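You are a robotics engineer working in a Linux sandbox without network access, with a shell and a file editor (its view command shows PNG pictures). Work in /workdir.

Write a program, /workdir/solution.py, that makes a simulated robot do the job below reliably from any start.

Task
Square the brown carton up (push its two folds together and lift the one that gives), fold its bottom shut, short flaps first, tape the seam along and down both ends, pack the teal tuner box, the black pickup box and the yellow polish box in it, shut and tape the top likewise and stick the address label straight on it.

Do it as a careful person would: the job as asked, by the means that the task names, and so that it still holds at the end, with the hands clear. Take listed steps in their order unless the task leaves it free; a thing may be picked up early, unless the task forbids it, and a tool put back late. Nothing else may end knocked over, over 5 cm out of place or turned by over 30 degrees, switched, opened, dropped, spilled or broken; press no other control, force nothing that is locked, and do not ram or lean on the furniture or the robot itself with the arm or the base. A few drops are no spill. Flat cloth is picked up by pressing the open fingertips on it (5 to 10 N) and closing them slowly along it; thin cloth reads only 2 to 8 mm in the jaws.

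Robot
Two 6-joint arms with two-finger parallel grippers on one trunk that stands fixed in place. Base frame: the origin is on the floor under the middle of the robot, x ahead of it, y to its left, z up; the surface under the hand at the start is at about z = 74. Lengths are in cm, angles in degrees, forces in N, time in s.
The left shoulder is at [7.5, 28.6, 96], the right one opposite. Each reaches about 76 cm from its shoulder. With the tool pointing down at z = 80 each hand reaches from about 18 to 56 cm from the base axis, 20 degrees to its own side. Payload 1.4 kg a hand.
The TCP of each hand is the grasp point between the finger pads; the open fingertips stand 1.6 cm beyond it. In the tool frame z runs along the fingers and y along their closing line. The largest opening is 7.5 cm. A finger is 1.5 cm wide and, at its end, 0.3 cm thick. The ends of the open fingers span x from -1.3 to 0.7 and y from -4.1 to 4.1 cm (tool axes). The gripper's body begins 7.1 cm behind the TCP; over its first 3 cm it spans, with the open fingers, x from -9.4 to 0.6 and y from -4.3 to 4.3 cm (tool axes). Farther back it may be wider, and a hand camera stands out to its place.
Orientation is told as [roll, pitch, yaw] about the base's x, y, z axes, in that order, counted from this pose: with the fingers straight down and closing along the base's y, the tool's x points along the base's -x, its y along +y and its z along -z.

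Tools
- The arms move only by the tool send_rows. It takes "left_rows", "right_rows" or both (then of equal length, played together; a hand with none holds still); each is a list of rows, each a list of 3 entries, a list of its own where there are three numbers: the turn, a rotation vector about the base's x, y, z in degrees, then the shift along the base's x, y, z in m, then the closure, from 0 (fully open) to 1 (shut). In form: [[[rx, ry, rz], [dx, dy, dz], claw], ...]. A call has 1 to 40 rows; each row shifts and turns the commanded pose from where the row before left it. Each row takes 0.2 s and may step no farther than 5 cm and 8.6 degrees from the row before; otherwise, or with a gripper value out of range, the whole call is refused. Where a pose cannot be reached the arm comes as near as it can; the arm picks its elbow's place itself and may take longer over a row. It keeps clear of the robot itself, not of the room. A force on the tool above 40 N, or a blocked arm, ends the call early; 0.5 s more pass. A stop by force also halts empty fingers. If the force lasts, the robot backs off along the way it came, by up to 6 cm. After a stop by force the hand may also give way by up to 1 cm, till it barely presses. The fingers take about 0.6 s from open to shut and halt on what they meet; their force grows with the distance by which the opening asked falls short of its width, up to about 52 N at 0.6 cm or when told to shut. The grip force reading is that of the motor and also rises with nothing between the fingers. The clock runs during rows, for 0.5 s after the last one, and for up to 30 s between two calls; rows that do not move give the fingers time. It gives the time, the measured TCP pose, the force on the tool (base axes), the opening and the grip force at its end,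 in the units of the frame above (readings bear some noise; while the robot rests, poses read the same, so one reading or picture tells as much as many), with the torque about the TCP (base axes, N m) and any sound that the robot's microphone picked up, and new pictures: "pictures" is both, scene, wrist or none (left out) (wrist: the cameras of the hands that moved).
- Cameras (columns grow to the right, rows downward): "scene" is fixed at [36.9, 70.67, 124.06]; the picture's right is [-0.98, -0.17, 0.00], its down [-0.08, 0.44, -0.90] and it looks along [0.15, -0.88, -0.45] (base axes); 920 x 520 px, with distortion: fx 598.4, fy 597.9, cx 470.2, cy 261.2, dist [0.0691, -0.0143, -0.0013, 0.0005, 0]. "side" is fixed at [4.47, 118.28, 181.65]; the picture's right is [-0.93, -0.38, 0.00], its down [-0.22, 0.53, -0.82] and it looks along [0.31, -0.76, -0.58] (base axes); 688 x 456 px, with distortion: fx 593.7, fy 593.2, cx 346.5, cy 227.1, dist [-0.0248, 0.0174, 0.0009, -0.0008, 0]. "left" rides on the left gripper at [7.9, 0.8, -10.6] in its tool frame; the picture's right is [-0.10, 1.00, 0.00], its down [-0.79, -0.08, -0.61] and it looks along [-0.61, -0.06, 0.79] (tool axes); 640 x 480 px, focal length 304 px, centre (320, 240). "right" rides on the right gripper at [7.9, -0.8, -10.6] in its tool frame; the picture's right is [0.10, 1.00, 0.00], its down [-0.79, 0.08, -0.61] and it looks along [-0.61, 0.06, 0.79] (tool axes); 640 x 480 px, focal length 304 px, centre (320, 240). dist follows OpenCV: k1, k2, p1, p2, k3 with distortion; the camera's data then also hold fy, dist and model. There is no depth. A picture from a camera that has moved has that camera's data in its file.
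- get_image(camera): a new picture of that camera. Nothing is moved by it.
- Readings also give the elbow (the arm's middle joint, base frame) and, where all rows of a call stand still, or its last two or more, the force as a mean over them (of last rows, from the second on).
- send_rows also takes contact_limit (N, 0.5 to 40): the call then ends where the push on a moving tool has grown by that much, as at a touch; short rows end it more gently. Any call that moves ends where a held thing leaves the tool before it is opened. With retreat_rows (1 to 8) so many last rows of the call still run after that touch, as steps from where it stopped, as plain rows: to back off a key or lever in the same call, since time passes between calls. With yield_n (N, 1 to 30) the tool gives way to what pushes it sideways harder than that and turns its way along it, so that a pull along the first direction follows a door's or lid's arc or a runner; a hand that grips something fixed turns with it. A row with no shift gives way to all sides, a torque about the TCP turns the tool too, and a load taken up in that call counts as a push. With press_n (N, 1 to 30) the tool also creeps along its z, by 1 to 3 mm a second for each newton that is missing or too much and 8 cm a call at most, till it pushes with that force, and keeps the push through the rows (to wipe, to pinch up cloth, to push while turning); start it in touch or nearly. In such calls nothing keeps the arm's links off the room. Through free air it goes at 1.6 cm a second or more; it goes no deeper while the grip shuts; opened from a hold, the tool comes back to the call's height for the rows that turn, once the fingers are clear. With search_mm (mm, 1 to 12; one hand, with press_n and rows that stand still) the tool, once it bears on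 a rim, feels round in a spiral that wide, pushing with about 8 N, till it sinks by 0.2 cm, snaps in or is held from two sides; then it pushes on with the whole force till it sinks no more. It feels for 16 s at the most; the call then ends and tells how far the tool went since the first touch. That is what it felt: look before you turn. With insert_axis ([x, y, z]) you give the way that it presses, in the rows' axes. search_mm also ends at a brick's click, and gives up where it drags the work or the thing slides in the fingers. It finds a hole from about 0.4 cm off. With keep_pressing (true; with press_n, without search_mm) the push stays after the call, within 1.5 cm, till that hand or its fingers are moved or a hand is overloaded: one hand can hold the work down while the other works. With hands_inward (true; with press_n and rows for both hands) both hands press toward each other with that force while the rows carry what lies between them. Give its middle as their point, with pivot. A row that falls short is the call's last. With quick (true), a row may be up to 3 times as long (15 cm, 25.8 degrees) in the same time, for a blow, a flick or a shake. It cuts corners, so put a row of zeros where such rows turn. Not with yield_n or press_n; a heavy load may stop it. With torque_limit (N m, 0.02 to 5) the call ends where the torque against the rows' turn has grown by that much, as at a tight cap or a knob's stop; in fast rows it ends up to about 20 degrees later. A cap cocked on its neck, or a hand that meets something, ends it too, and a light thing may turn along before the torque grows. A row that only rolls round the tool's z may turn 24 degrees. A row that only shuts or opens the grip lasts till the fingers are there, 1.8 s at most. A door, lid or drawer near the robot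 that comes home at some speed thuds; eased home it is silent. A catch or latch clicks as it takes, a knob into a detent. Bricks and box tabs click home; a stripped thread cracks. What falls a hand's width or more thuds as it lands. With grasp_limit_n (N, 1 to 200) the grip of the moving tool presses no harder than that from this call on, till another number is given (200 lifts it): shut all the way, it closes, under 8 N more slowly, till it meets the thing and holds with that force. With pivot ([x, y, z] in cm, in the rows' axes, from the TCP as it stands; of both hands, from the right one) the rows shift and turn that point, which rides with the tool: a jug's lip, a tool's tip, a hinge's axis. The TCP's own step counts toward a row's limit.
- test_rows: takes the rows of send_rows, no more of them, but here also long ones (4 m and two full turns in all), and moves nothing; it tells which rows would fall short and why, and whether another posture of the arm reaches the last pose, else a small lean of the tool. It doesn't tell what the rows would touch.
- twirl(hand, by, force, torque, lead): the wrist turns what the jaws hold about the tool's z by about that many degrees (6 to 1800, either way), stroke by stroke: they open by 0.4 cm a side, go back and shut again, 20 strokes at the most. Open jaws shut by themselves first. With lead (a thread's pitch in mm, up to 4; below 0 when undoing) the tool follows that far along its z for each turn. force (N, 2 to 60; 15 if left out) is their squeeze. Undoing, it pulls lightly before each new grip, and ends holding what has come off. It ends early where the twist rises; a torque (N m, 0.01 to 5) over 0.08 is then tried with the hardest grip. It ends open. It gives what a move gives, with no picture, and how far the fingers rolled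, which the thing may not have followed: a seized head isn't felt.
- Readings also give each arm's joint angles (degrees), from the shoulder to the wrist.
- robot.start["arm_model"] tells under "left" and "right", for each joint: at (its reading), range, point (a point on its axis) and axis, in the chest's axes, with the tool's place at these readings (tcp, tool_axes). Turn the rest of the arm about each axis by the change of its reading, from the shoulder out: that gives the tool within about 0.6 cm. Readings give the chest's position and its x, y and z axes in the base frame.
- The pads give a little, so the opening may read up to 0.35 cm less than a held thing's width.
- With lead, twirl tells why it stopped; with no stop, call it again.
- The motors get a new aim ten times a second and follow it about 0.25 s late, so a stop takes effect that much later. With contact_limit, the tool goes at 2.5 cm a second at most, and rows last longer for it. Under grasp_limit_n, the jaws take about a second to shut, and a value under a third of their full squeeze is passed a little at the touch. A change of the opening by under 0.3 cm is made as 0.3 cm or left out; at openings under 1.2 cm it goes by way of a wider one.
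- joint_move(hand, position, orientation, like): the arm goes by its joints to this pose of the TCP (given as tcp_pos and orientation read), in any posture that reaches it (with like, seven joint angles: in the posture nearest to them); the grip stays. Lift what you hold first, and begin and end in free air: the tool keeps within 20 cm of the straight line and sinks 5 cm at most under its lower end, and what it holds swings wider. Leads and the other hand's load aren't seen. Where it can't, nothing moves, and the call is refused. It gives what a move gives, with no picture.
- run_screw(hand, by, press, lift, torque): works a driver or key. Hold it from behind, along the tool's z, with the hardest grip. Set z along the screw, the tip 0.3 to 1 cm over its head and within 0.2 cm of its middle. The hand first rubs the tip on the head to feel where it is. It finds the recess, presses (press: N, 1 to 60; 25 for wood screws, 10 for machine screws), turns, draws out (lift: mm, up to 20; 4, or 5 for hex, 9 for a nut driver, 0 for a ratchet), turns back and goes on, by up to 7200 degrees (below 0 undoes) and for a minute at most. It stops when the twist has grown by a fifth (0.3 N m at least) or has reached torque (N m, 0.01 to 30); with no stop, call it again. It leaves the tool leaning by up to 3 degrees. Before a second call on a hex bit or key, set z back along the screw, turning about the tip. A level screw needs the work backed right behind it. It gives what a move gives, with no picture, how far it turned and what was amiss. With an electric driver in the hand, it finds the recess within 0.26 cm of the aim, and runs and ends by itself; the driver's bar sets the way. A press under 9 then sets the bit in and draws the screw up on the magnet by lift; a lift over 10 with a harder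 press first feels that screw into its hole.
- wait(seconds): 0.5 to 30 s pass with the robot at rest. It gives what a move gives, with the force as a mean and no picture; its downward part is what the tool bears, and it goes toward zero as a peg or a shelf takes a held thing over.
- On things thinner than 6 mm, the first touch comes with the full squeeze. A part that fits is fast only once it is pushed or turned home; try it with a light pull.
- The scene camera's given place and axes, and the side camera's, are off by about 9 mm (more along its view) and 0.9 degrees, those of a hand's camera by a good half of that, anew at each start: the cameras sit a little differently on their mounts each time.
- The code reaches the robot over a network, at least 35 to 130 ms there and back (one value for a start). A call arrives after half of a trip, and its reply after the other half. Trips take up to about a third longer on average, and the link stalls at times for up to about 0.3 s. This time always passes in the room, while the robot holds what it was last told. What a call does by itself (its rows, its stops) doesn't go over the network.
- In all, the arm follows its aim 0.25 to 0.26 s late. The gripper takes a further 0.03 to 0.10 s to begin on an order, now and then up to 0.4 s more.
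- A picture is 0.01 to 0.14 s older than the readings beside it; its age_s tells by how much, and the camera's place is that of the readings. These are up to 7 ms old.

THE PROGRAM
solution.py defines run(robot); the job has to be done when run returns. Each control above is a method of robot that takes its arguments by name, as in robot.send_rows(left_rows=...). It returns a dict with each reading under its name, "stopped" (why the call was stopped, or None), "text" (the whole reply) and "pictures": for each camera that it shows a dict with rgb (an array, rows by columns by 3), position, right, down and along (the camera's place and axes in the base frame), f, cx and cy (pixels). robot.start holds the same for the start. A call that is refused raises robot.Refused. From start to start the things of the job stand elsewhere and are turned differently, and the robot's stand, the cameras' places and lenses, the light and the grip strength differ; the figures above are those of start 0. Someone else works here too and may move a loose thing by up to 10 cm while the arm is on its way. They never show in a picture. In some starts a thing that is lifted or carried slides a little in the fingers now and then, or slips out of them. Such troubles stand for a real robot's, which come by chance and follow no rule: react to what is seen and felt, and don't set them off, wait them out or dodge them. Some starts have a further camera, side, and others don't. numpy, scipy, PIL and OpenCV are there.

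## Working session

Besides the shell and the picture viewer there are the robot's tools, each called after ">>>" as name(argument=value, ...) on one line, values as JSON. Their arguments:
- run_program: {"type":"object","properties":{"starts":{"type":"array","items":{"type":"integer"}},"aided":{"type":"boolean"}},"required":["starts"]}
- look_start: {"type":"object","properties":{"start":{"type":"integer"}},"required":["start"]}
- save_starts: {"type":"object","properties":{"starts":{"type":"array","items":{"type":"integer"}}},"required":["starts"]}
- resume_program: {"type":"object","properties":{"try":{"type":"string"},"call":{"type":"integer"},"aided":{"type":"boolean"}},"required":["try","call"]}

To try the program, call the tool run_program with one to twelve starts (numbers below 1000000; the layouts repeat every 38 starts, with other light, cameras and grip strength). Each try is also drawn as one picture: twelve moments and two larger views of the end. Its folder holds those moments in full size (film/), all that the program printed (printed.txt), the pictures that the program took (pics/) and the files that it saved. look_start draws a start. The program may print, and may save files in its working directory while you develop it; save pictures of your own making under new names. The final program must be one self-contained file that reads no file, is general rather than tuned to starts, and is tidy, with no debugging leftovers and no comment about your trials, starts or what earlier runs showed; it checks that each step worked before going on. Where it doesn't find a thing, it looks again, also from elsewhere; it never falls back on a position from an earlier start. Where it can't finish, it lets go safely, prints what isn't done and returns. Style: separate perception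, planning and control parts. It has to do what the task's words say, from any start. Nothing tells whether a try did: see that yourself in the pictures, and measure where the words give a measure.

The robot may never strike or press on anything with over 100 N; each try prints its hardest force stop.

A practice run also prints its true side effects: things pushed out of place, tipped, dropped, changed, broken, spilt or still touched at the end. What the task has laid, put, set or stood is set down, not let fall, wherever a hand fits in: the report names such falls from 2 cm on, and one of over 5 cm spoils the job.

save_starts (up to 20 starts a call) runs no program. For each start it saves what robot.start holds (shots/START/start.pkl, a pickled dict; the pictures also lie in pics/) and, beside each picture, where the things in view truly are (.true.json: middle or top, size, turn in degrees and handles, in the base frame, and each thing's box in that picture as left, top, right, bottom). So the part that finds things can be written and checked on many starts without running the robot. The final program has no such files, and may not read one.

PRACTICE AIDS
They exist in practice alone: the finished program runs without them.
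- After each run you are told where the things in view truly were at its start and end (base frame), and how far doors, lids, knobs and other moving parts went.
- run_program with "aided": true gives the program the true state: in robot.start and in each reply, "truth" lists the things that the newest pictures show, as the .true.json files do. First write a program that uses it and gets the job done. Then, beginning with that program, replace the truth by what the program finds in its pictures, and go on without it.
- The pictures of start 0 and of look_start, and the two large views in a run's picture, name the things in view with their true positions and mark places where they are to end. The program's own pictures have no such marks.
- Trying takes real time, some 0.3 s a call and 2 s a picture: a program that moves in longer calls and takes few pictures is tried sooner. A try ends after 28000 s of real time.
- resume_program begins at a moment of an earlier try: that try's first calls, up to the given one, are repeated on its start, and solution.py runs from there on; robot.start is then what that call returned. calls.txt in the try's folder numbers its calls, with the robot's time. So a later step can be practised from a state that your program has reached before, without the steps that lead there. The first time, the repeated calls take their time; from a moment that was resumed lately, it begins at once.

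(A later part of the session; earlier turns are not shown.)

View /workdir/pics/mis105.png

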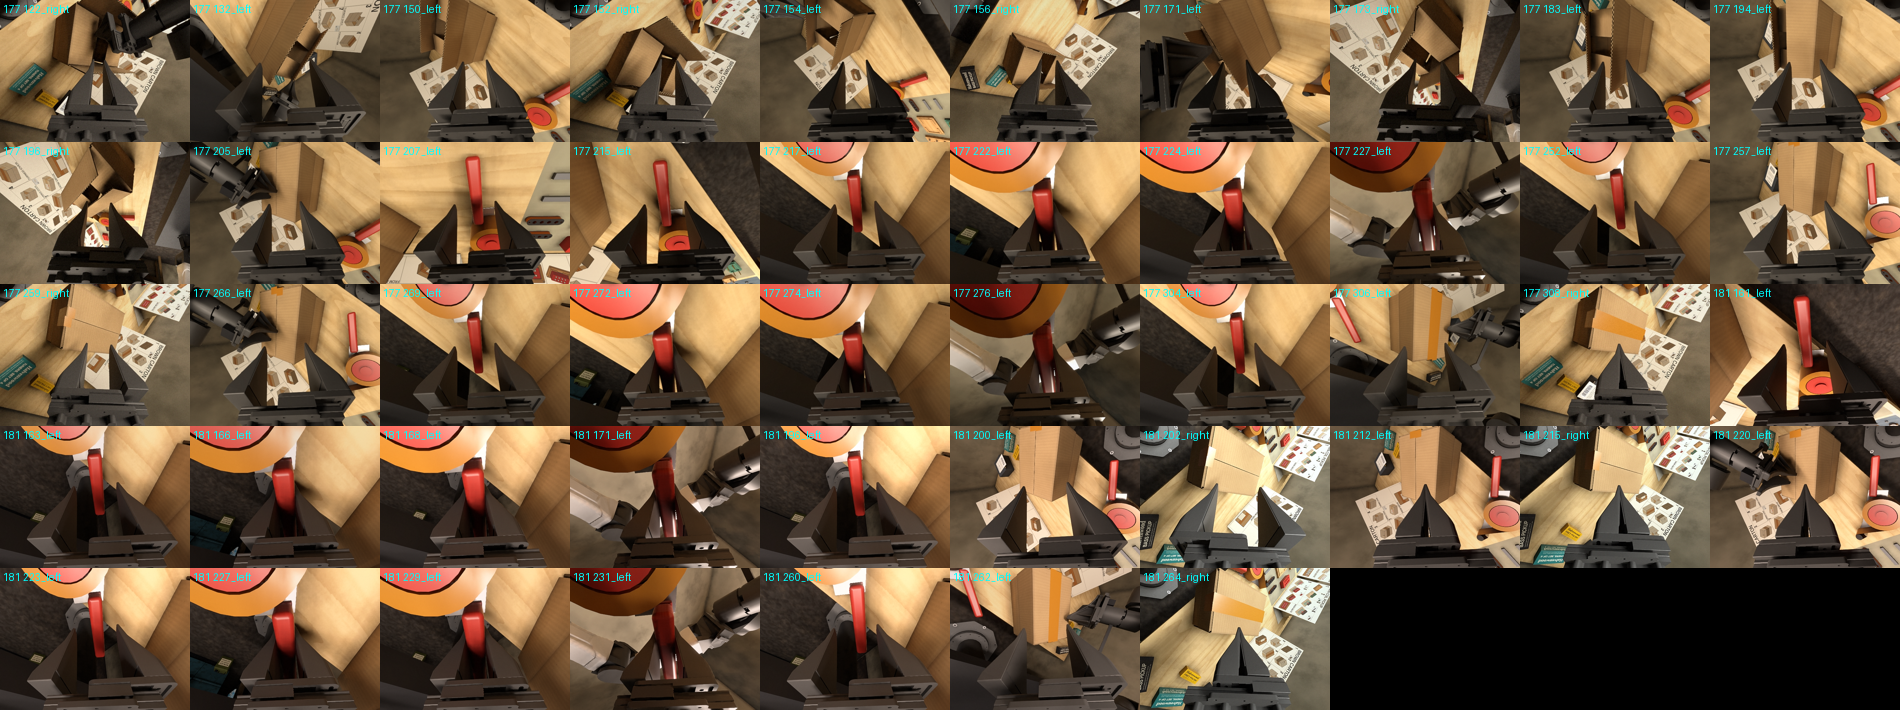

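```bash
cd /workdir; cmp solution.py bak/solution103.py && echo same
```

```text
same
```

>>> run_program(starts=[182,183,184,185,186,187,188,189,190,191])

```text
start 182: the program ran to its end; ended at 822 s after 395 calls; force stops 0; side effects: none; picture: runs/106_start182/film.png
truly, at the start (base frame, cm): brown carton middle [41.6, 7.2, 74.2], turned -70.0 degrees; teal tuner box middle [54.7, -28.0, 76.0], turned -84.0 degrees; brown carton inside top [37.4, 5.7, 82.3], turned -70.0 degrees; black pickup box middle [37.7, -26.4, 75.7], turned -36.0 degrees; yellow polish box middle [37.9, -38.6, 75.7], turned -156.0 degrees; address label middle [66.6, -31.5, 81.5], turned -77.0 degrees; brown carton left bottom flap middle [32.3, 7.1, 74.8], turned to 0.0 degrees (shut 90.0, open 0.0); brown carton front bottom flap middle [33.0, 4.1, 74.2], turned to 0.0 degrees (shut 90.0, open 0.0); brown carton back bottom flap middle [38.4, -10.9, 75.1], turned to 0.0 degrees (shut 90.0, open 0.0); brown carton left wall middle [40.6, 10.1, 74.8], turned to 2.0 degrees (shut 90.0, open 0.0); brown carton back wall middle [47.0, -7.8, 75.1], turned to 178.0 degrees (shut 90.0, open 0.0); brown carton left top flap middle [48.8, 13.0, 74.8], turned to 0.0 degrees (shut 90.0, open 0.0); brown carton front top flap middle [50.2, 10.3, 74.2], turned to 0.0 degrees (shut 90.0, open 0.0); brown carton back top flap middle [55.6, -4.7, 75.1], turned to 0.0 degrees (shut 90.0, open 0.0); red tape gun middle [47.4, 32.9, 76.9], turned 0.0 degrees
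truly, at the end (base frame, cm): brown carton middle [48.0, -7.2, 79.2], turned -144.0 degrees; teal tuner box middle [44.3, 5.5, 76.7], turned 34.0 degrees; brown carton inside top [43.2, -0.5, 74.8], turned -144.0 degrees; black pickup box middle [48.1, -2.4, 76.4], turned 37.0 degrees; yellow polish box middle [44.7, -3.8, 79.7], turned -144.0 degrees; address label middle [41.0, 1.8, 84.5], turned -54.0 degrees; red tape gun middle [47.8, 32.9, 76.9], turned 1.0 degrees; grey bar magnet middle [37.5, 48.5, 74.4], turned -90.0 degrees; brown carton right top flap middle [37.4, -4.7, 83.9], turned to 89.9 degrees (shut 90.0, open 0.0); brown carton right wall middle [34.1, -7.2, 79.2], turned to 89.4 degrees (shut 90.0, open 0.0); grey bar magnet middle [42.5, 48.5, 74.4], turned -90.0 degrees; brown carton back wall middle [38.3, 6.0, 79.2], turned to 90.6 degrees (shut 90.0, open 0.0); brown carton back top flap middle [40.7, 2.7, 84.3], turned to 90.1 degrees (shut 90.0, open 0.0); brown carton front top flap middle [45.6, -3.9, 84.3], turned to 90.2 degrees (shut 90.0, open 0.0); wound coil middle [49.0, 48.0, 74.7], turned -90.0 degrees; brown carton left top flap middle [48.9, 3.6, 83.9], turned to 89.9 degrees (shut 90.0, open 0.0)
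truly, parts that move: brown carton left bottom flap turns from 90 (shut) to 0 (open) degrees: 0 at the start, 0 to 94 on the way, 89.7 at the end; brown carton front bottom flap turns from 90 (shut) to 0 (open) degrees: 0 at the start, -1.5 to 90.3 on the way, 90 at the end; brown carton back bottom flap turns from 90 (shut) to 0 (open) degrees: 0 at the start, -2.1 to 90.3 on the way, 90 at the end; brown carton left wall turns from 90 (shut) to 0 (open) degrees: 2 at the start, 2 to 135.1 on the way, 89.4 at the end; brown carton back wall turns from 90 (shut) to 0 (open) degrees: 178 at the start, 45 to 178 on the way, 90.6 at the end; brown carton left top flap turns from 90 (shut) to 0 (open) degrees: 0 at the start, 0 to 94.5 on the way, 89.9 at the end; brown carton front top flap turns from 90 (shut) to 0 (open) degrees: 0 at the start, -0.5 to 90.3 on the way, 90.2 at the end; brown carton back top flap turns from 90 (shut) to 0 (open) degrees: 0 at the start, -3.3 to 90.3 on the way, 90.1 at the end
The carton is packed, taped and labelled.

start 183: the program ran to its end; ended at 799 s after 374 calls; force stops 0; side effects: none; picture: runs/106_start183/film.png
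truly, at the start (base frame, cm): brown carton middle [48.3, 5.5, 74.2], turned -74.0 degrees; teal tuner box middle [47.9, -33.7, 76.0], turned 76.0 degrees; brown carton inside top [44.0, 4.3, 82.3], turned -74.0 degrees; black pickup box middle [38.0, -33.0, 75.7], turned 69.0 degrees; yellow polish box middle [60.1, -25.7, 75.7], turned -111.0 degrees; address label middle [69.9, -37.1, 81.5], turned -99.0 degrees; brown carton left bottom flap middle [39.1, 6.0, 74.8], turned to 0.0 degrees (shut 90.0, open 0.0); brown carton front bottom flap middle [39.5, 3.0, 74.2], turned to 0.0 degrees (shut 90.0, open 0.0); brown carton left wall middle [47.5, 8.4, 74.8], turned to 2.0 degrees (shut 90.0, open 0.0); brown carton back bottom flap middle [43.9, -12.4, 75.1], turned to 0.0 degrees (shut 90.0, open 0.0); brown carton right bottom flap middle [45.1, -15.2, 74.5], turned to -0.0 degrees (shut 90.0, open 0.0); brown carton back wall middle [52.7, -9.9, 75.1], turned to 178.0 degrees (shut 90.0, open 0.0); brown carton left top flap middle [55.9, 10.8, 74.8], turned to 0.0 degrees (shut 90.0, open 0.0); brown carton front top flap middle [57.1, 8.0, 74.2], turned to 0.0 degrees (shut 90.0, open 0.0); brown carton back top flap middle [61.5, -7.4, 75.1], turned to 0.0 degrees (shut 90.0, open 0.0); red tape gun middle [51.6, 29.0, 76.9], turned -2.0 degrees
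truly, at the end (base frame, cm): brown carton middle [47.9, -7.7, 79.2], turned -145.0 degrees; teal tuner box middle [44.3, 4.6, 76.7], turned 33.0 degrees; brown carton inside top [43.2, -1.0, 74.8], turned -145.0 degrees; black pickup box middle [48.1, -3.1, 76.4], turned 35.0 degrees; yellow polish box middle [47.2, -2.0, 79.9], turned -143.0 degrees; address label middle [41.1, 1.4, 84.5], turned -55.0 degrees; grey bar magnet middle [42.5, 43.5, 74.4], turned -90.0 degrees; brown carton right top flap middle [37.3, -5.1, 83.9], turned to 89.9 degrees (shut 90.0, open 0.0); brown carton right wall middle [34.0, -7.4, 79.2], turned to 89.4 degrees (shut 90.0, open 0.0); grey bar magnet middle [47.5, 43.5, 74.4], turned -90.0 degrees; red tape gun middle [51.6, 29.1, 76.9], turned -2.0 degrees; brown carton back wall middle [38.4, 5.6, 79.2], turned to 90.6 degrees (shut 90.0, open 0.0); brown carton back top flap middle [40.7, 2.3, 84.3], turned to 90.2 degrees (shut 90.0, open 0.0); brown carton front top flap middle [45.6, -4.3, 84.3], turned to 90.2 degrees (shut 90.0, open 0.0); wound coil middle [54.0, 43.0, 74.7], turned -90.0 degrees; brown carton left top flap middle [49.0, 3.1, 83.9], turned to 89.9 degrees (shut 90.0, open 0.0)
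truly, parts that move: brown carton left bottom flap turns from 90 (shut) to 0 (open) degrees: 0 at the start, 0 to 94.3 on the way, 89.7 at the end; brown carton front bottom flap turns from 90 (shut) to 0 (open) degrees: 0 at the start, -1.5 to 90.3 on the way, 90 at the end; brown carton left wall turns from 90 (shut) to 0 (open) degrees: 2 at the start, 2 to 135.1 on the way, 89.4 at the end; brown carton back bottom flap turns from 90 (shut) to 0 (open) degrees: 0 at the start, -2.1 to 90.3 on the way, 90 at the end; brown carton right bottom flap turns from 90 (shut) to 0 (open) degrees: -0 at the start, -0 to 101.4 on the way, 89.9 at the end; brown carton back wall turns from 90 (shut) to 0 (open) degrees: 178 at the start, 45 to 178 on the way, 90.6 at the end; brown carton left top flap turns from 90 (shut) to 0 (open) degrees: 0 at the start, 0 to 93.8 on the way, 89.9 at the end; brown carton front top flap turns from 90 (shut) to 0 (open) degrees: 0 at the start, -0.2 to 90.3 on the way, 90.2 at the end
The carton is packed, taped and labelled.

start 184: the program ran to its end; ended at 812 s after 396 calls; force stops 0; side effects: none; picture: runs/106_start184/film.png
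truly, at the start (base frame, cm): brown carton middle [52.0, 8.8, 74.2], turned -107.0 degrees; teal tuner box middle [42.8, -24.1, 76.0], turned -111.0 degrees; brown carton inside top [47.7, 10.1, 82.3], turned -107.0 degrees; black pickup box middle [33.5, -33.2, 75.7], turned 81.0 degrees; yellow polish box middle [46.0, -34.1, 75.7], turned -178.0 degrees; address label middle [64.6, -32.4, 81.5], turned -74.0 degrees; brown carton right bottom flap middle [38.2, -6.9, 74.5], turned to -0.0 degrees (shut 90.0, open 0.0); brown carton back bottom flap middle [38.7, -3.9, 75.1], turned to 0.0 degrees (shut 90.0, open 0.0); brown carton right wall middle [46.5, -9.4, 74.5], turned to 2.0 degrees (shut 90.0, open 0.0); brown carton back wall middle [47.4, -6.5, 75.1], turned to 178.0 degrees (shut 90.0, open 0.0); brown carton right top flap middle [54.9, -11.9, 74.5], turned to -0.0 degrees (shut 90.0, open 0.0); brown carton front bottom flap middle [43.2, 11.4, 74.2], turned to 0.0 degrees (shut 90.0, open 0.0); brown carton back top flap middle [56.2, -9.1, 75.1], turned to 0.0 degrees (shut 90.0, open 0.0); brown carton left bottom flap middle [44.5, 14.2, 74.8], turned to 0.0 degrees (shut 90.0, open 0.0); brown carton left wall middle [52.9, 11.7, 74.8], turned to 2.0 degrees (shut 90.0, open 0.0); label feeder middle [67.1, -31.6, 77.7], turned -74.0 degrees
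truly, at the end (base frame, cm): brown carton middle [48.6, -7.3, 79.2], turned -143.0 degrees; teal tuner box middle [44.5, 5.2, 76.7], turned -146.0 degrees; brown carton inside top [43.8, -0.7, 74.8], turned -143.0 degrees; yellow polish box middle [48.9, -1.0, 79.9], turned -143.0 degrees; address label middle [41.4, 1.3, 84.5], turned -54.0 degrees; red tape gun middle [48.6, 30.3, 76.9], turned 6.0 degrees; brown carton right top flap middle [37.9, -5.0, 83.9], turned to 89.9 degrees (shut 90.0, open 0.0); grey bar magnet middle [37.5, 48.5, 74.4], turned -90.0 degrees; brown carton right wall middle [34.7, -7.4, 79.2], turned to 89.1 degrees (shut 90.0, open 0.0); grey bar magnet middle [42.5, 48.5, 74.4], turned -90.0 degrees; brown carton back top flap middle [41.1, 2.5, 84.3], turned to 90.1 degrees (shut 90.0, open 0.0); brown carton back wall middle [38.7, 5.7, 79.2], turned to 90.9 degrees (shut 90.0, open 0.0); brown carton front top flap middle [46.2, -4.0, 84.3], turned to 90.2 degrees (shut 90.0, open 0.0); wound coil middle [49.0, 48.0, 74.7], turned -90.0 degrees; brown carton left top flap middle [49.4, 3.4, 83.9], turned to 89.9 degrees (shut 90.0, open 0.0); wound coil middle [55.0, 48.0, 74.7], turned -90.0 degrees
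truly, parts that move: brown carton right bottom flap turns from 90 (shut) to 0 (open) degrees: -0 at the start, -0 to 100.4 on the way, 89.7 at the end; brown carton back bottom flap turns from 90 (shut) to 0 (open) degrees: 0 at the start, -2.2 to 90.3 on the way, 90 at the end; brown carton right wall turns from 90 (shut) to 0 (open) degrees: 2 at the start, 2 to 135.1 on the way, 89.1 at the end; brown carton back wall turns from 90 (shut) to 0 (open) degrees: 178 at the start, 45 to 178 on the way, 90.9 at the end; brown carton right top flap turns from 90 (shut) to 0 (open) degrees: -0 at the start, -1.5 to 97.7 on the way, 89.9 at the end; brown carton front bottom flap turns from 90 (shut) to 0 (open) degrees: 0 at the start, -1.5 to 90.3 on the way, 90 at the end; brown carton back top flap turns from 90 (shut) to 0 (open) degrees: 0 at the start, -2.5 to 90.3 on the way, 90.1 at the end; brown carton left bottom flap turns from 90 (shut) to 0 (open) degrees: 0 at the start, 0 to 93.3 on the way, 89.7 at the end
The carton is packed, taped and labelled.

start 185: the program ran to its end; ended at 848 s after 407 calls; force stops 0; side effects: none; picture: runs/106_start185/film.png
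truly, at the start (base frame, cm): brown carton middle [37.3, 15.4, 74.2], turned -91.0 degrees; teal tuner box middle [41.0, -34.4, 76.0], turned 102.0 degrees; brown carton inside top [32.9, 15.5, 82.3], turned -91.0 degrees; black pickup box middle [29.7, -25.8, 75.7], turned -63.0 degrees; yellow polish box middle [35.1, -15.0, 75.7], turned -174.0 degrees; address label middle [60.7, -31.9, 81.5], turned -103.0 degrees; brown carton front bottom flap middle [28.2, 15.6, 74.2], turned to 0.0 degrees (shut 90.0, open 0.0); brown carton left bottom flap middle [28.6, 18.6, 74.8], turned to 0.0 degrees (shut 90.0, open 0.0); brown carton left wall middle [37.4, 18.4, 74.8], turned to 2.0 degrees (shut 90.0, open 0.0); brown carton back bottom flap middle [27.9, -0.4, 75.1], turned to 0.0 degrees (shut 90.0, open 0.0); brown carton back wall middle [37.0, -0.6, 75.1], turned to 178.0 degrees (shut 90.0, open 0.0); brown carton right bottom flap middle [28.2, -3.4, 74.5], turned to -0.0 degrees (shut 90.0, open 0.0); brown carton right wall middle [36.9, -3.6, 74.5], turned to 2.0 degrees (shut 90.0, open 0.0); brown carton front top flap middle [46.4, 15.2, 74.2], turned to 0.0 degrees (shut 90.0, open 0.0); brown carton left top flap middle [46.1, 18.2, 74.8], turned to 0.0 degrees (shut 90.0, open 0.0); brown carton back top flap middle [46.1, -0.8, 75.1], turned to 0.0 degrees (shut 90.0, open 0.0)
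truly, at the end (base frame, cm): brown carton middle [45.5, -1.2, 79.2], turned -143.0 degrees; teal tuner box middle [41.7, 10.6, 76.7], turned -145.0 degrees; brown carton inside top [40.6, 5.3, 74.8], turned -143.0 degrees; black pickup box middle [45.5, 3.5, 76.4], turned 37.0 degrees; yellow polish box middle [45.8, 5.0, 79.9], turned -143.0 degrees; address label middle [38.4, 7.5, 84.5], turned -53.0 degrees; brown carton back top flap middle [38.0, 8.5, 84.3], turned to 90.1 degrees (shut 90.0, open 0.0); brown carton back wall middle [35.6, 11.7, 79.2], turned to 90.6 degrees (shut 90.0, open 0.0); grey bar magnet middle [32.5, 48.5, 74.4], turned -90.0 degrees; brown carton left top flap middle [46.3, 9.5, 83.9], turned to 89.9 degrees (shut 90.0, open 0.0); grey bar magnet middle [37.5, 48.5, 74.4], turned -90.0 degrees; red tape gun middle [48.7, 34.5, 76.9], turned 0.0 degrees; wound coil middle [44.0, 48.0, 74.7], turned -90.0 degrees; brown carton right top flap middle [34.9, 1.0, 83.9], turned to 89.9 degrees (shut 90.0, open 0.0); brown carton left wall middle [49.5, 12.0, 79.2], turned to 89.4 degrees (shut 90.0, open 0.0); brown carton front top flap middle [43.1, 2.0, 84.3], turned to 90.2 degrees (shut 90.0, open 0.0)
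truly, parts that move: brown carton front bottom flap turns from 90 (shut) to 0 (open) degrees: 0 at the start, -1.5 to 90.3 on the way, 90 at the end; brown carton left bottom flap turns from 90 (shut) to 0 (open) degrees: 0 at the start, 0 to 94.7 on the way, 89.7 at the end; brown carton left wall turns from 90 (shut) to 0 (open) degrees: 2 at the start, 2 to 135.1 on the way, 89.4 at the end; brown carton back bottom flap turns from 90 (shut) to 0 (open) degrees: 0 at the start, -2.2 to 90.3 on the way, 90 at the end; brown carton back wall turns from 90 (shut) to 0 (open) degrees: 178 at the start, 45 to 178 on the way, 90.6 at the end; brown carton right bottom flap turns from 90 (shut) to 0 (open) degrees: -0 at the start, -0 to 100.5 on the way, 89.8 at the end; brown carton right wall turns from 90 (shut) to 0 (open) degrees: 2 at the start, 2 to 135.1 on the way, 89.4 at the end; brown carton front top flap turns from 90 (shut) to 0 (open) degrees: 0 at the start, -0.3 to 90.3 on the way, 90.2 at the end
The carton is packed, taped and labelled.

start 186: the program ran to its end; ended at 846 s after 406 calls; force stops 0; side effects: none; picture: runs/106_start186/film.png
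truly, at the start (base frame, cm): brown carton middle [26.9, 7.9, 74.2], turned -87.0 degrees; teal tuner box middle [42.7, -26.6, 76.0], turned 110.0 degrees; brown carton inside top [22.5, 7.7, 82.3], turned -87.0 degrees; black pickup box middle [25.4, -27.1, 75.7], turned -125.0 degrees; yellow polish box middle [40.9, -37.7, 75.7], turned -159.0 degrees; address label middle [53.8, -33.0, 81.5], turned -87.0 degrees; brown carton back wall middle [27.7, -8.0, 75.1], turned to 178.0 degrees (shut 90.0, open 0.0); brown carton left wall middle [26.8, 10.9, 74.8], turned to 2.0 degrees (shut 90.0, open 0.0); brown carton front bottom flap middle [17.8, 7.5, 74.2], turned to 0.0 degrees (shut 90.0, open 0.0); brown carton front top flap middle [36.1, 8.4, 74.2], turned to 0.0 degrees (shut 90.0, open 0.0); brown carton back bottom flap middle [18.6, -8.5, 75.1], turned to 0.0 degrees (shut 90.0, open 0.0); brown carton back top flap middle [36.8, -7.6, 75.1], turned to 0.0 degrees (shut 90.0, open 0.0); brown carton left bottom flap middle [18.1, 10.5, 74.8], turned to 0.0 degrees (shut 90.0, open 0.0); brown carton left top flap middle [35.5, 11.4, 74.8], turned to 0.0 degrees (shut 90.0, open 0.0); brown carton right wall middle [27.9, -11.1, 74.5], turned to 2.0 degrees (shut 90.0, open 0.0); brown carton right bottom flap middle [19.1, -11.5, 74.5], turned to -0.0 degrees (shut 90.0, open 0.0)
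truly, at the end (base frame, cm): brown carton middle [45.5, -5.7, 79.2], turned -138.0 degrees; teal tuner box middle [39.7, 5.0, 76.7], turned -139.0 degrees; brown carton inside top [40.1, 0.4, 74.8], turned -138.0 degrees; black pickup box middle [44.5, -2.0, 76.5], turned -138.0 degrees; yellow polish box middle [43.5, -1.2, 80.0], turned -138.0 degrees; address label middle [42.1, -1.9, 84.5], turned -48.0 degrees; red tape gun middle [36.8, 33.4, 76.9], turned 1.0 degrees; grey bar magnet middle [27.5, 48.5, 74.4], turned -90.0 degrees; grey bar magnet middle [32.5, 48.5, 74.4], turned -90.0 degrees; brown carton right top flap middle [34.8, -4.3, 83.9], turned to 89.9 degrees (shut 90.0, open 0.0); wound coil middle [39.0, 48.0, 74.7], turned -90.0 degrees; brown carton right wall middle [31.8, -7.0, 79.2], turned to 90.2 degrees (shut 90.0, open 0.0); brown carton back top flap middle [37.4, 3.5, 84.3], turned to 90.1 degrees (shut 90.0, open 0.0); brown carton back wall middle [34.7, 6.6, 79.2], turned to 89.8 degrees (shut 90.0, open 0.0); wound coil middle [45.0, 48.0, 74.7], turned -90.0 degrees; brown carton left top flap middle [45.4, 5.2, 83.9], turned to 89.9 degrees (shut 90.0, open 0.0)
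truly, parts that move: brown carton back wall turns from 90 (shut) to 0 (open) degrees: 178 at the start, 45 to 178 on the way, 89.8 at the end; brown carton left wall turns from 90 (shut) to 0 (open) degrees: 2 at the start, 2 to 135.1 on the way, 90.2 at the end; brown carton front bottom flap turns from 90 (shut) to 0 (open) degrees: 0 at the start, -1.4 to 90.3 on the way, 90 at the end; brown carton front top flap turns from 90 (shut) to 0 (open) degrees: 0 at the start, -0.4 to 90.3 on the way, 90.2 at the end; brown carton back bottom flap turns from 90 (shut) to 0 (open) degrees: 0 at the start, -2.1 to 90.3 on the way, 90 at the end; brown carton back top flap turns from 90 (shut) to 0 (open) degrees: 0 at the start, -3.1 to 90.3 on the way, 90.1 at the end; brown carton left bottom flap turns from 90 (shut) to 0 (open) degrees: 0 at the start, 0 to 94.1 on the way, 89.7 at the end; brown carton left top flap turns from 90 (shut) to 0 (open) degrees: 0 at the start, 0 to 93.6 on the way, 89.9 at the end
The carton is packed, taped and labelled.

start 187: the program ran to its end; ended at 819 s after 399 calls; force stops 0; side effects: none; picture: runs/106_start187/film.png
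truly, at the start (base frame, cm): brown carton middle [46.5, 5.5, 74.2], turned -90.0 degrees; teal tuner box middle [42.6, -37.8, 76.0], turned 83.0 degrees; brown carton inside top [42.0, 5.5, 82.3], turned -90.0 degrees; black pickup box middle [34.5, -32.0, 75.7], turned -90.0 degrees; yellow polish box middle [48.4, -27.3, 75.7], turned 3.0 degrees; address label middle [63.5, -33.0, 81.5], turned -90.0 degrees; brown carton right bottom flap middle [37.8, -13.5, 74.5], turned to -0.0 degrees (shut 90.0, open 0.0); brown carton left bottom flap middle [37.8, 8.5, 74.8], turned to 0.0 degrees (shut 90.0, open 0.0); brown carton front bottom flap middle [37.4, 5.5, 74.2], turned to 0.0 degrees (shut 90.0, open 0.0); brown carton back bottom flap middle [37.4, -10.5, 75.1], turned to 0.0 degrees (shut 90.0, open 0.0); brown carton right wall middle [46.5, -13.5, 74.5], turned to 2.0 degrees (shut 90.0, open 0.0); brown carton back wall middle [46.5, -10.5, 75.1], turned to 178.0 degrees (shut 90.0, open 0.0); brown carton left wall middle [46.5, 8.5, 74.8], turned to 2.0 degrees (shut 90.0, open 0.0); brown carton back top flap middle [55.6, -10.5, 75.1], turned to 0.0 degrees (shut 90.0, open 0.0); brown carton left top flap middle [55.2, 8.5, 74.8], turned to 0.0 degrees (shut 90.0, open 0.0); brown carton front top flap middle [55.6, 5.5, 74.2], turned to 0.0 degrees (shut 90.0, open 0.0)
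truly, at the end (base frame, cm): brown carton middle [48.1, -7.3, 79.2], turned -143.0 degrees; teal tuner box middle [44.1, 4.5, 76.7], turned -144.0 degrees; brown carton inside top [43.2, -0.8, 74.8], turned -143.0 degrees; black pickup box middle [48.5, -2.6, 76.4], turned -143.0 degrees; yellow polish box middle [48.5, -1.4, 79.9], turned 37.0 degrees; address label middle [41.2, 1.7, 84.5], turned -54.0 degrees; grey bar magnet middle [37.5, 43.5, 74.4], turned -90.0 degrees; red tape gun middle [48.5, 27.5, 76.9], turned 5.0 degrees; grey bar magnet middle [42.5, 43.5, 74.4], turned -90.0 degrees; brown carton right top flap middle [37.4, -5.0, 83.9], turned to 89.9 degrees (shut 90.0, open 0.0); brown carton right wall middle [34.2, -7.5, 79.2], turned to 89.5 degrees (shut 90.0, open 0.0); brown carton back top flap middle [40.6, 2.5, 84.3], turned to 90.1 degrees (shut 90.0, open 0.0); brown carton back wall middle [38.1, 5.7, 79.2], turned to 90.5 degrees (shut 90.0, open 0.0); wound coil middle [49.0, 43.0, 74.7], turned -90.0 degrees; brown carton front top flap middle [45.6, -4.0, 84.3], turned to 90.2 degrees (shut 90.0, open 0.0); brown carton left top flap middle [48.8, 3.5, 83.9], turned to 89.9 degrees (shut 90.0, open 0.0)
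truly, parts that move: brown carton right bottom flap turns from 90 (shut) to 0 (open) degrees: -0 at the start, -0.2 to 99.8 on the way, 89.7 at the end; brown carton left bottom flap turns from 90 (shut) to 0 (open) degrees: 0 at the start, 0 to 91.7 on the way, 89.7 at the end; brown carton front bottom flap turns from 90 (shut) to 0 (open) degrees: 0 at the start, -2.4 to 90.3 on the way, 90 at the end; brown carton back bottom flap turns from 90 (shut) to 0 (open) degrees: 0 at the start, -2.2 to 90.3 on the way, 90 at the end; brown carton right wall turns from 90 (shut) to 0 (open) degrees: 2 at the start, 2 to 135.1 on the way, 89.5 at the end; brown carton back wall turns from 90 (shut) to 0 (open) degrees: 178 at the start, 45 to 178 on the way, 90.5 at the end; brown carton left wall turns from 90 (shut) to 0 (open) degrees: 2 at the start, 2 to 135.1 on the way, 89.5 at the end; brown carton back top flap turns from 90 (shut) to 0 (open) degrees: 0 at the start, -1.4 to 90.3 on the way, 90.1 at the end
The carton is packed, taped and labelled.

start 188: the program ran to its end; ended at 906 s after 428 calls; force stops 0; side effects: none; picture: runs/106_start188/film.png
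truly, at the start (base frame, cm): brown carton middle [35.5, 4.7, 74.2], turned -64.0 degrees; teal tuner box middle [38.3, -34.5, 76.0], turned 102.0 degrees; brown carton inside top [31.5, 2.8, 82.3], turned -64.0 degrees; black pickup box middle [29.3, -26.4, 75.7], turned -96.0 degrees; yellow polish box middle [53.5, -27.3, 75.7], turned 62.0 degrees; address label middle [62.9, -29.1, 81.5], turned -95.0 degrees; brown carton left bottom flap middle [26.4, 3.6, 74.8], turned to 0.0 degrees (shut 90.0, open 0.0); brown carton front bottom flap middle [27.3, 0.8, 74.2], turned to 0.0 degrees (shut 90.0, open 0.0); brown carton left wall middle [34.2, 7.4, 74.8], turned to 2.0 degrees (shut 90.0, open 0.0); brown carton left top flap middle [42.1, 11.2, 74.8], turned to 0.0 degrees (shut 90.0, open 0.0); brown carton front top flap middle [43.8, 8.6, 74.2], turned to 0.0 degrees (shut 90.0, open 0.0); brown carton back bottom flap middle [34.2, -13.7, 75.1], turned to 0.0 degrees (shut 90.0, open 0.0); brown carton back wall middle [42.4, -9.7, 75.1], turned to 178.0 degrees (shut 90.0, open 0.0); brown carton back top flap middle [50.7, -5.8, 75.1], turned to 0.0 degrees (shut 90.0, open 0.0); red tape gun middle [41.5, 32.0, 76.9], turned 1.0 degrees; label feeder middle [65.5, -29.4, 77.7], turned -95.0 degrees
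truly, at the end (base frame, cm): brown carton middle [47.7, -7.6, 79.2], turned -145.0 degrees; teal tuner box middle [44.2, 4.7, 76.7], turned -148.0 degrees; brown carton inside top [43.0, -0.9, 74.8], turned -145.0 degrees; black pickup box middle [48.0, -3.2, 76.4], turned -146.0 degrees; yellow polish box middle [48.2, -1.3, 79.9], turned 36.0 degrees; address label middle [41.1, 1.3, 84.5], turned -56.0 degrees; red tape gun middle [41.5, 31.8, 76.9], turned 2.0 degrees; grey bar magnet middle [32.5, 48.5, 74.4], turned -90.0 degrees; grey bar magnet middle [37.5, 48.5, 74.4], turned -90.0 degrees; brown carton right top flap middle [37.1, -5.0, 83.9], turned to 89.8 degrees (shut 90.0, open 0.0); brown carton right wall middle [33.8, -7.4, 79.2], turned to 89.3 degrees (shut 90.0, open 0.0); wound coil middle [44.0, 48.0, 74.7], turned -90.0 degrees; brown carton back wall middle [38.1, 5.7, 79.2], turned to 90.7 degrees (shut 90.0, open 0.0); brown carton back top flap middle [40.5, 2.3, 84.3], turned to 90.1 degrees (shut 90.0, open 0.0); brown carton front top flap middle [45.4, -4.3, 84.3], turned to 90.1 degrees (shut 90.0, open 0.0); wound coil middle [50.0, 48.0, 74.7], turned -90.0 degrees
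truly, parts that move: brown carton left bottom flap turns from 90 (shut) to 0 (open) degrees: 0 at the start, 0 to 94.3 on the way, 89.7 at the end; brown carton front bottom flap turns from 90 (shut) to 0 (open) degrees: 0 at the start, -2.4 to 90.3 on the way, 90 at the end; brown carton left wall turns from 90 (shut) to 0 (open) degrees: 2 at the start, 2 to 135.1 on the way, 89.3 at the end; brown carton left top flap turns from 90 (shut) to 0 (open) degrees: 0 at the start, 0 to 96.2 on the way, 89.8 at the end; brown carton front top flap turns from 90 (shut) to 0 (open) degrees: 0 at the start, 0 to 90.3 on the way, 90.1 at the end; brown carton back bottom flap turns from 90 (shut) to 0 (open) degrees: 0 at the start, -2.1 to 90.3 on the way, 90 at the end; brown carton back wall turns from 90 (shut) to 0 (open) degrees: 178 at the start, 45 to 178 on the way, 90.7 at the end; brown carton back top flap turns from 90 (shut) to 0 (open) degrees: 0 at the start, -3.2 to 90.3 on the way, 90.1 at the end
The carton is packed, taped and labelled.

start 189: the program ran to its end; ended at 168 s after 93 calls; force stops 0; side effects: none; picture: runs/106_start189/film.png
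truly, at the start (base frame, cm): brown carton middle [54.2, 9.7, 74.2], turned -106.0 degrees; teal tuner box middle [55.5, -23.2, 76.0], turned -33.0 degrees; brown carton inside top [50.0, 10.9, 82.3], turned -106.0 degrees; black pickup box middle [39.7, -23.9, 75.7], turned -97.0 degrees; yellow polish box middle [50.5, -35.3, 75.7], turned 58.0 degrees; address label middle [69.8, -29.6, 81.5], turned -82.0 degrees; brown carton back bottom flap middle [41.2, -3.2, 75.1], turned to 0.0 degrees (shut 90.0, open 0.0); brown carton right bottom flap middle [40.7, -6.2, 74.5], turned to -0.0 degrees (shut 90.0, open 0.0); brown carton front bottom flap middle [45.5, 12.2, 74.2], turned to 0.0 degrees (shut 90.0, open 0.0); brown carton left bottom flap middle [46.6, 15.0, 74.8], turned to 0.0 degrees (shut 90.0, open 0.0); brown carton right wall middle [49.1, -8.6, 74.5], turned to 2.0 degrees (shut 90.0, open 0.0); brown carton back wall middle [50.0, -5.7, 75.1], turned to 178.0 degrees (shut 90.0, open 0.0); brown carton left wall middle [55.1, 12.6, 74.8], turned to 2.0 degrees (shut 90.0, open 0.0); brown carton back top flap middle [58.8, -8.1, 75.1], turned to 0.0 degrees (shut 90.0, open 0.0); brown carton front top flap middle [63.0, 7.3, 74.2], turned to 0.0 degrees (shut 90.0, open 0.0); red tape gun middle [51.1, 32.0, 76.9], turned -2.0 degrees
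truly, at the end (base frame, cm): brown carton middle [54.5, 10.3, 74.2], turned -106.0 degrees; teal tuner box middle [55.5, -23.2, 76.0], turned -33.0 degrees; brown carton inside top [50.2, 11.5, 82.3], turned -106.0 degrees; black pickup box middle [39.7, -23.9, 75.7], turned -97.0 degrees; yellow polish box middle [50.5, -35.3, 75.7], turned 58.0 degrees; address label middle [69.8, -29.6, 81.5], turned -82.0 degrees; red tape gun middle [51.1, 32.7, 76.9], turned -2.0 degrees; grey bar magnet middle [42.5, 48.5, 74.4], turned -90.0 degrees; brown carton left bottom flap middle [46.9, 15.6, 74.8], turned to 0.0 degrees (shut 90.0, open 0.0); grey bar magnet middle [47.5, 48.5, 74.4], turned -90.0 degrees; brown carton front bottom flap middle [45.7, 12.8, 74.2], turned to 0.0 degrees (shut 90.0, open 0.0); brown carton right bottom flap middle [40.8, -5.6, 74.5], turned to -0.0 degrees (shut 90.0, open 0.0); wound coil middle [54.0, 48.0, 74.7], turned -90.0 degrees; brown carton right wall middle [49.2, -8.0, 74.5], turned to 2.0 degrees (shut 90.0, open 0.0); brown carton back bottom flap middle [41.3, -2.6, 75.1], turned to 0.0 degrees (shut 90.0, open 0.0); brown carton left wall middle [55.3, 13.2, 74.8], turned to 2.0 degrees (shut 90.0, open 0.0)
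truly, parts that move: brown carton back bottom flap turns from 90 (shut) to 0 (open) degrees: 0 at the start, 0 to 0 on the way, 0 at the end; brown carton right bottom flap turns from 90 (shut) to 0 (open) degrees: -0 at the start, -0 to -0 on the way, -0 at the end; brown carton front bottom flap turns from 90 (shut) to 0 (open) degrees: 0 at the start, 0 to 0 on the way, 0 at the end; brown carton left bottom flap turns from 90 (shut) to 0 (open) degrees: 0 at the start, 0 to 0 on the way, 0 at the end; brown carton right wall turns from 90 (shut) to 0 (open) degrees: 2 at the start, 2 to 2 on the way, 2 at the end; brown carton back wall turns from 90 (shut) to 0 (open) degrees: 178 at the start, 178 to 178 on the way, 178 at the end; brown carton left wall turns from 90 (shut) to 0 (open) degrees: 2 at the start, 2 to 2 on the way, 2 at the end; brown carton back top flap turns from 90 (shut) to 0 (open) degrees: 0 at the start, 0 to 0 on the way, 0 at the end
Beginning a step again: there is no room to square the carton.
Beginning a step again: there is no room to square the carton.
Beginning a step again: there is no room to square the carton.
Stopped while squaring the carton up: there is no room to square the carton. Not done: squaring the carton up, standing it on end, folding its bottom, taping its bottom, turning it over, packing the boxes, folding its top, taping its top, sticking the label on, putting the tape gun back.

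start 190: the program ran to its end; ended at 759 s after 371 calls; force stops 0; side effects: none; picture: runs/106_start190/film.png
truly, at the start (base frame, cm): brown carton middle [43.0, 9.0, 74.2], turned -83.0 degrees; teal tuner box middle [52.1, -35.2, 76.0], turned -167.0 degrees; brown carton inside top [38.6, 8.5, 82.3], turned -83.0 degrees; black pickup box middle [39.8, -26.8, 75.7], turned 102.0 degrees; yellow polish box middle [53.7, -25.2, 75.7], turned -172.0 degrees; address label middle [72.7, -29.9, 81.5], turned -108.0 degrees; brown carton left bottom flap middle [33.9, 10.9, 74.8], turned to 0.0 degrees (shut 90.0, open 0.0); brown carton front bottom flap middle [33.9, 7.9, 74.2], turned to 0.0 degrees (shut 90.0, open 0.0); brown carton left wall middle [42.6, 12.0, 74.8], turned to 2.0 degrees (shut 90.0, open 0.0); brown carton right bottom flap middle [36.7, -10.9, 74.5], turned to -0.0 degrees (shut 90.0, open 0.0); brown carton back bottom flap middle [36.0, -8.0, 75.1], turned to 0.0 degrees (shut 90.0, open 0.0); brown carton back wall middle [45.0, -6.8, 75.1], turned to 178.0 degrees (shut 90.0, open 0.0); brown carton left top flap middle [51.3, 13.1, 74.8], turned to 0.0 degrees (shut 90.0, open 0.0); brown carton front top flap middle [52.0, 10.2, 74.2], turned to 0.0 degrees (shut 90.0, open 0.0); brown carton back top flap middle [54.1, -5.7, 75.1], turned to 0.0 degrees (shut 90.0, open 0.0); red tape gun middle [54.4, 32.4, 76.9], turned -2.0 degrees
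truly, at the end (base frame, cm): brown carton middle [48.0, -7.6, 79.2], turned -143.0 degrees; teal tuner box middle [44.0, 4.5, 76.7], turned -145.0 degrees; brown carton inside top [43.0, -1.1, 74.8], turned -143.0 degrees; black pickup box middle [47.9, -2.9, 76.4], turned 38.0 degrees; yellow polish box middle [48.4, -1.3, 79.9], turned -141.0 degrees; address label middle [40.8, 1.0, 84.5], turned -53.0 degrees; brown carton right top flap middle [37.3, -5.4, 83.9], turned to 89.9 degrees (shut 90.0, open 0.0); brown carton right wall middle [34.0, -7.9, 79.2], turned to 89.5 degrees (shut 90.0, open 0.0); grey bar magnet middle [42.5, 48.5, 74.4], turned -90.0 degrees; brown carton back wall middle [38.0, 5.3, 79.2], turned to 90.5 degrees (shut 90.0, open 0.0); brown carton back top flap middle [40.4, 2.1, 84.3], turned to 90.2 degrees (shut 90.0, open 0.0); brown carton front top flap middle [45.5, -4.4, 84.3], turned to 90.2 degrees (shut 90.0, open 0.0); red tape gun middle [54.3, 32.4, 76.9], turned -3.0 degrees; grey bar magnet middle [47.5, 48.5, 74.4], turned -90.0 degrees; brown carton left top flap middle [48.7, 3.1, 83.9], turned to 89.9 degrees (shut 90.0, open 0.0); wound coil middle [54.0, 48.0, 74.7], turned -90.0 degrees
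truly, parts that move: brown carton left bottom flap turns from 90 (shut) to 0 (open) degrees: 0 at the start, 0 to 93.2 on the way, 89.7 at the end; brown carton front bottom flap turns from 90 (shut) to 0 (open) degrees: 0 at the start, -1.4 to 90.3 on the way, 90 at the end; brown carton left wall turns from 90 (shut) to 0 (open) degrees: 2 at the start, 2 to 135.1 on the way, 89.5 at the end; brown carton right bottom flap turns from 90 (shut) to 0 (open) degrees: -0 at the start, -0.2 to 103.2 on the way, 89.9 at the end; brown carton back bottom flap turns from 90 (shut) to 0 (open) degrees: 0 at the start, -2.1 to 90.3 on the way, 90 at the end; brown carton back wall turns from 90 (shut) to 0 (open) degrees: 178 at the start, 45 to 178 on the way, 90.5 at the end; brown carton left top flap turns from 90 (shut) to 0 (open) degrees: 0 at the start, 0 to 94.5 on the way, 89.9 at the end; brown carton front top flap turns from 90 (shut) to 0 (open) degrees: 0 at the start, -0.4 to 90.3 on the way, 90.2 at the end
The carton is packed, taped and labelled.

start 191: the program ran to its end; ended at 808 s after 393 calls; force stops 0; side effects: none; picture: runs/106_start191/film.png
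truly, at the start (base frame, cm): brown carton middle [39.7, -1.7, 74.2], turned -67.0 degrees; teal tuner box middle [42.8, -36.3, 76.0], turned -71.0 degrees; brown carton inside top [35.6, -3.5, 82.3], turned -67.0 degrees; black pickup box middle [30.3, -32.9, 75.7], turned -91.0 degrees; yellow polish box middle [30.7, -45.0, 75.7], turned 21.0 degrees; address label middle [54.8, -39.2, 81.5], turned -70.0 degrees; brown carton left bottom flap middle [30.5, -2.4, 74.8], turned to 0.0 degrees (shut 90.0, open 0.0); brown carton front bottom flap middle [31.3, -5.3, 74.2], turned to 0.0 degrees (shut 90.0, open 0.0); brown carton left wall middle [38.6, 1.0, 74.8], turned to 2.0 degrees (shut 90.0, open 0.0); brown carton back bottom flap middle [37.5, -20.0, 75.1], turned to 0.0 degrees (shut 90.0, open 0.0); brown carton left top flap middle [46.6, 4.4, 74.8], turned to 0.0 degrees (shut 90.0, open 0.0); brown carton back wall middle [45.9, -16.5, 75.1], turned to 178.0 degrees (shut 90.0, open 0.0); brown carton front top flap middle [48.2, 1.8, 74.2], turned to 0.0 degrees (shut 90.0, open 0.0); label feeder middle [57.2, -38.3, 77.7], turned -70.0 degrees; brown carton back top flap middle [54.4, -12.9, 75.1], turned to 0.0 degrees (shut 90.0, open 0.0); red tape gun middle [42.0, 22.4, 76.9], turned 10.0 degrees
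truly, at the end (base frame, cm): brown carton middle [48.1, -7.5, 79.2], turned -144.0 degrees; teal tuner box middle [44.0, 4.9, 76.7], turned 33.0 degrees; brown carton inside top [43.3, -0.9, 74.8], turned -144.0 degrees; black pickup box middle [47.7, -2.6, 76.4], turned -144.0 degrees; yellow polish box middle [46.8, -2.1, 79.9], turned 37.0 degrees; address label middle [41.0, 1.7, 84.5], turned -54.0 degrees; grey bar magnet middle [32.5, 38.5, 74.4], turned -90.0 degrees; grey bar magnet middle [37.5, 38.5, 74.4], turned -90.0 degrees; red tape gun middle [42.2, 22.6, 76.9], turned 10.0 degrees; wound coil middle [44.0, 38.0, 74.7], turned -90.0 degrees; brown carton right top flap middle [37.4, -5.1, 83.9], turned to 89.9 degrees (shut 90.0, open 0.0); brown carton right wall middle [34.1, -7.5, 79.2], turned to 89.1 degrees (shut 90.0, open 0.0); wound coil middle [50.0, 38.0, 74.7], turned -90.0 degrees; brown carton back wall middle [38.3, 5.6, 79.2], turned to 90.9 degrees (shut 90.0, open 0.0); brown carton back top flap middle [40.7, 2.3, 84.3], turned to 90.1 degrees (shut 90.0, open 0.0); brown carton front top flap middle [45.7, -4.2, 84.3], turned to 90.2 degrees (shut 90.0, open 0.0)
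truly, parts that move: brown carton left bottom flap turns from 90 (shut) to 0 (open) degrees: 0 at the start, 0 to 94.5 on the way, 89.7 at the end; brown carton front bottom flap turns from 90 (shut) to 0 (open) degrees: 0 at the start, -1.4 to 90.3 on the way, 90 at the end; brown carton left wall turns from 90 (shut) to 0 (open) degrees: 2 at the start, 2 to 135.1 on the way, 89.1 at the end; brown carton back bottom flap turns from 90 (shut) to 0 (open) degrees: 0 at the start, -2.1 to 90.3 on the way, 90 at the end; brown carton left top flap turns from 90 (shut) to 0 (open) degrees: 0 at the start, 0 to 93.4 on the way, 89.9 at the end; brown carton back wall turns from 90 (shut) to 0 (open) degrees: 178 at the start, 45 to 178 on the way, 90.9 at the end; brown carton front top flap turns from 90 (shut) to 0 (open) degrees: 0 at the start, 0 to 90.3 on the way, 90.2 at the end; brown carton back top flap turns from 90 (shut) to 0 (open) degrees: 0 at the start, -3.1 to 90.3 on the way, 90.1 at the end
The carton is packed, taped and labelled.
```

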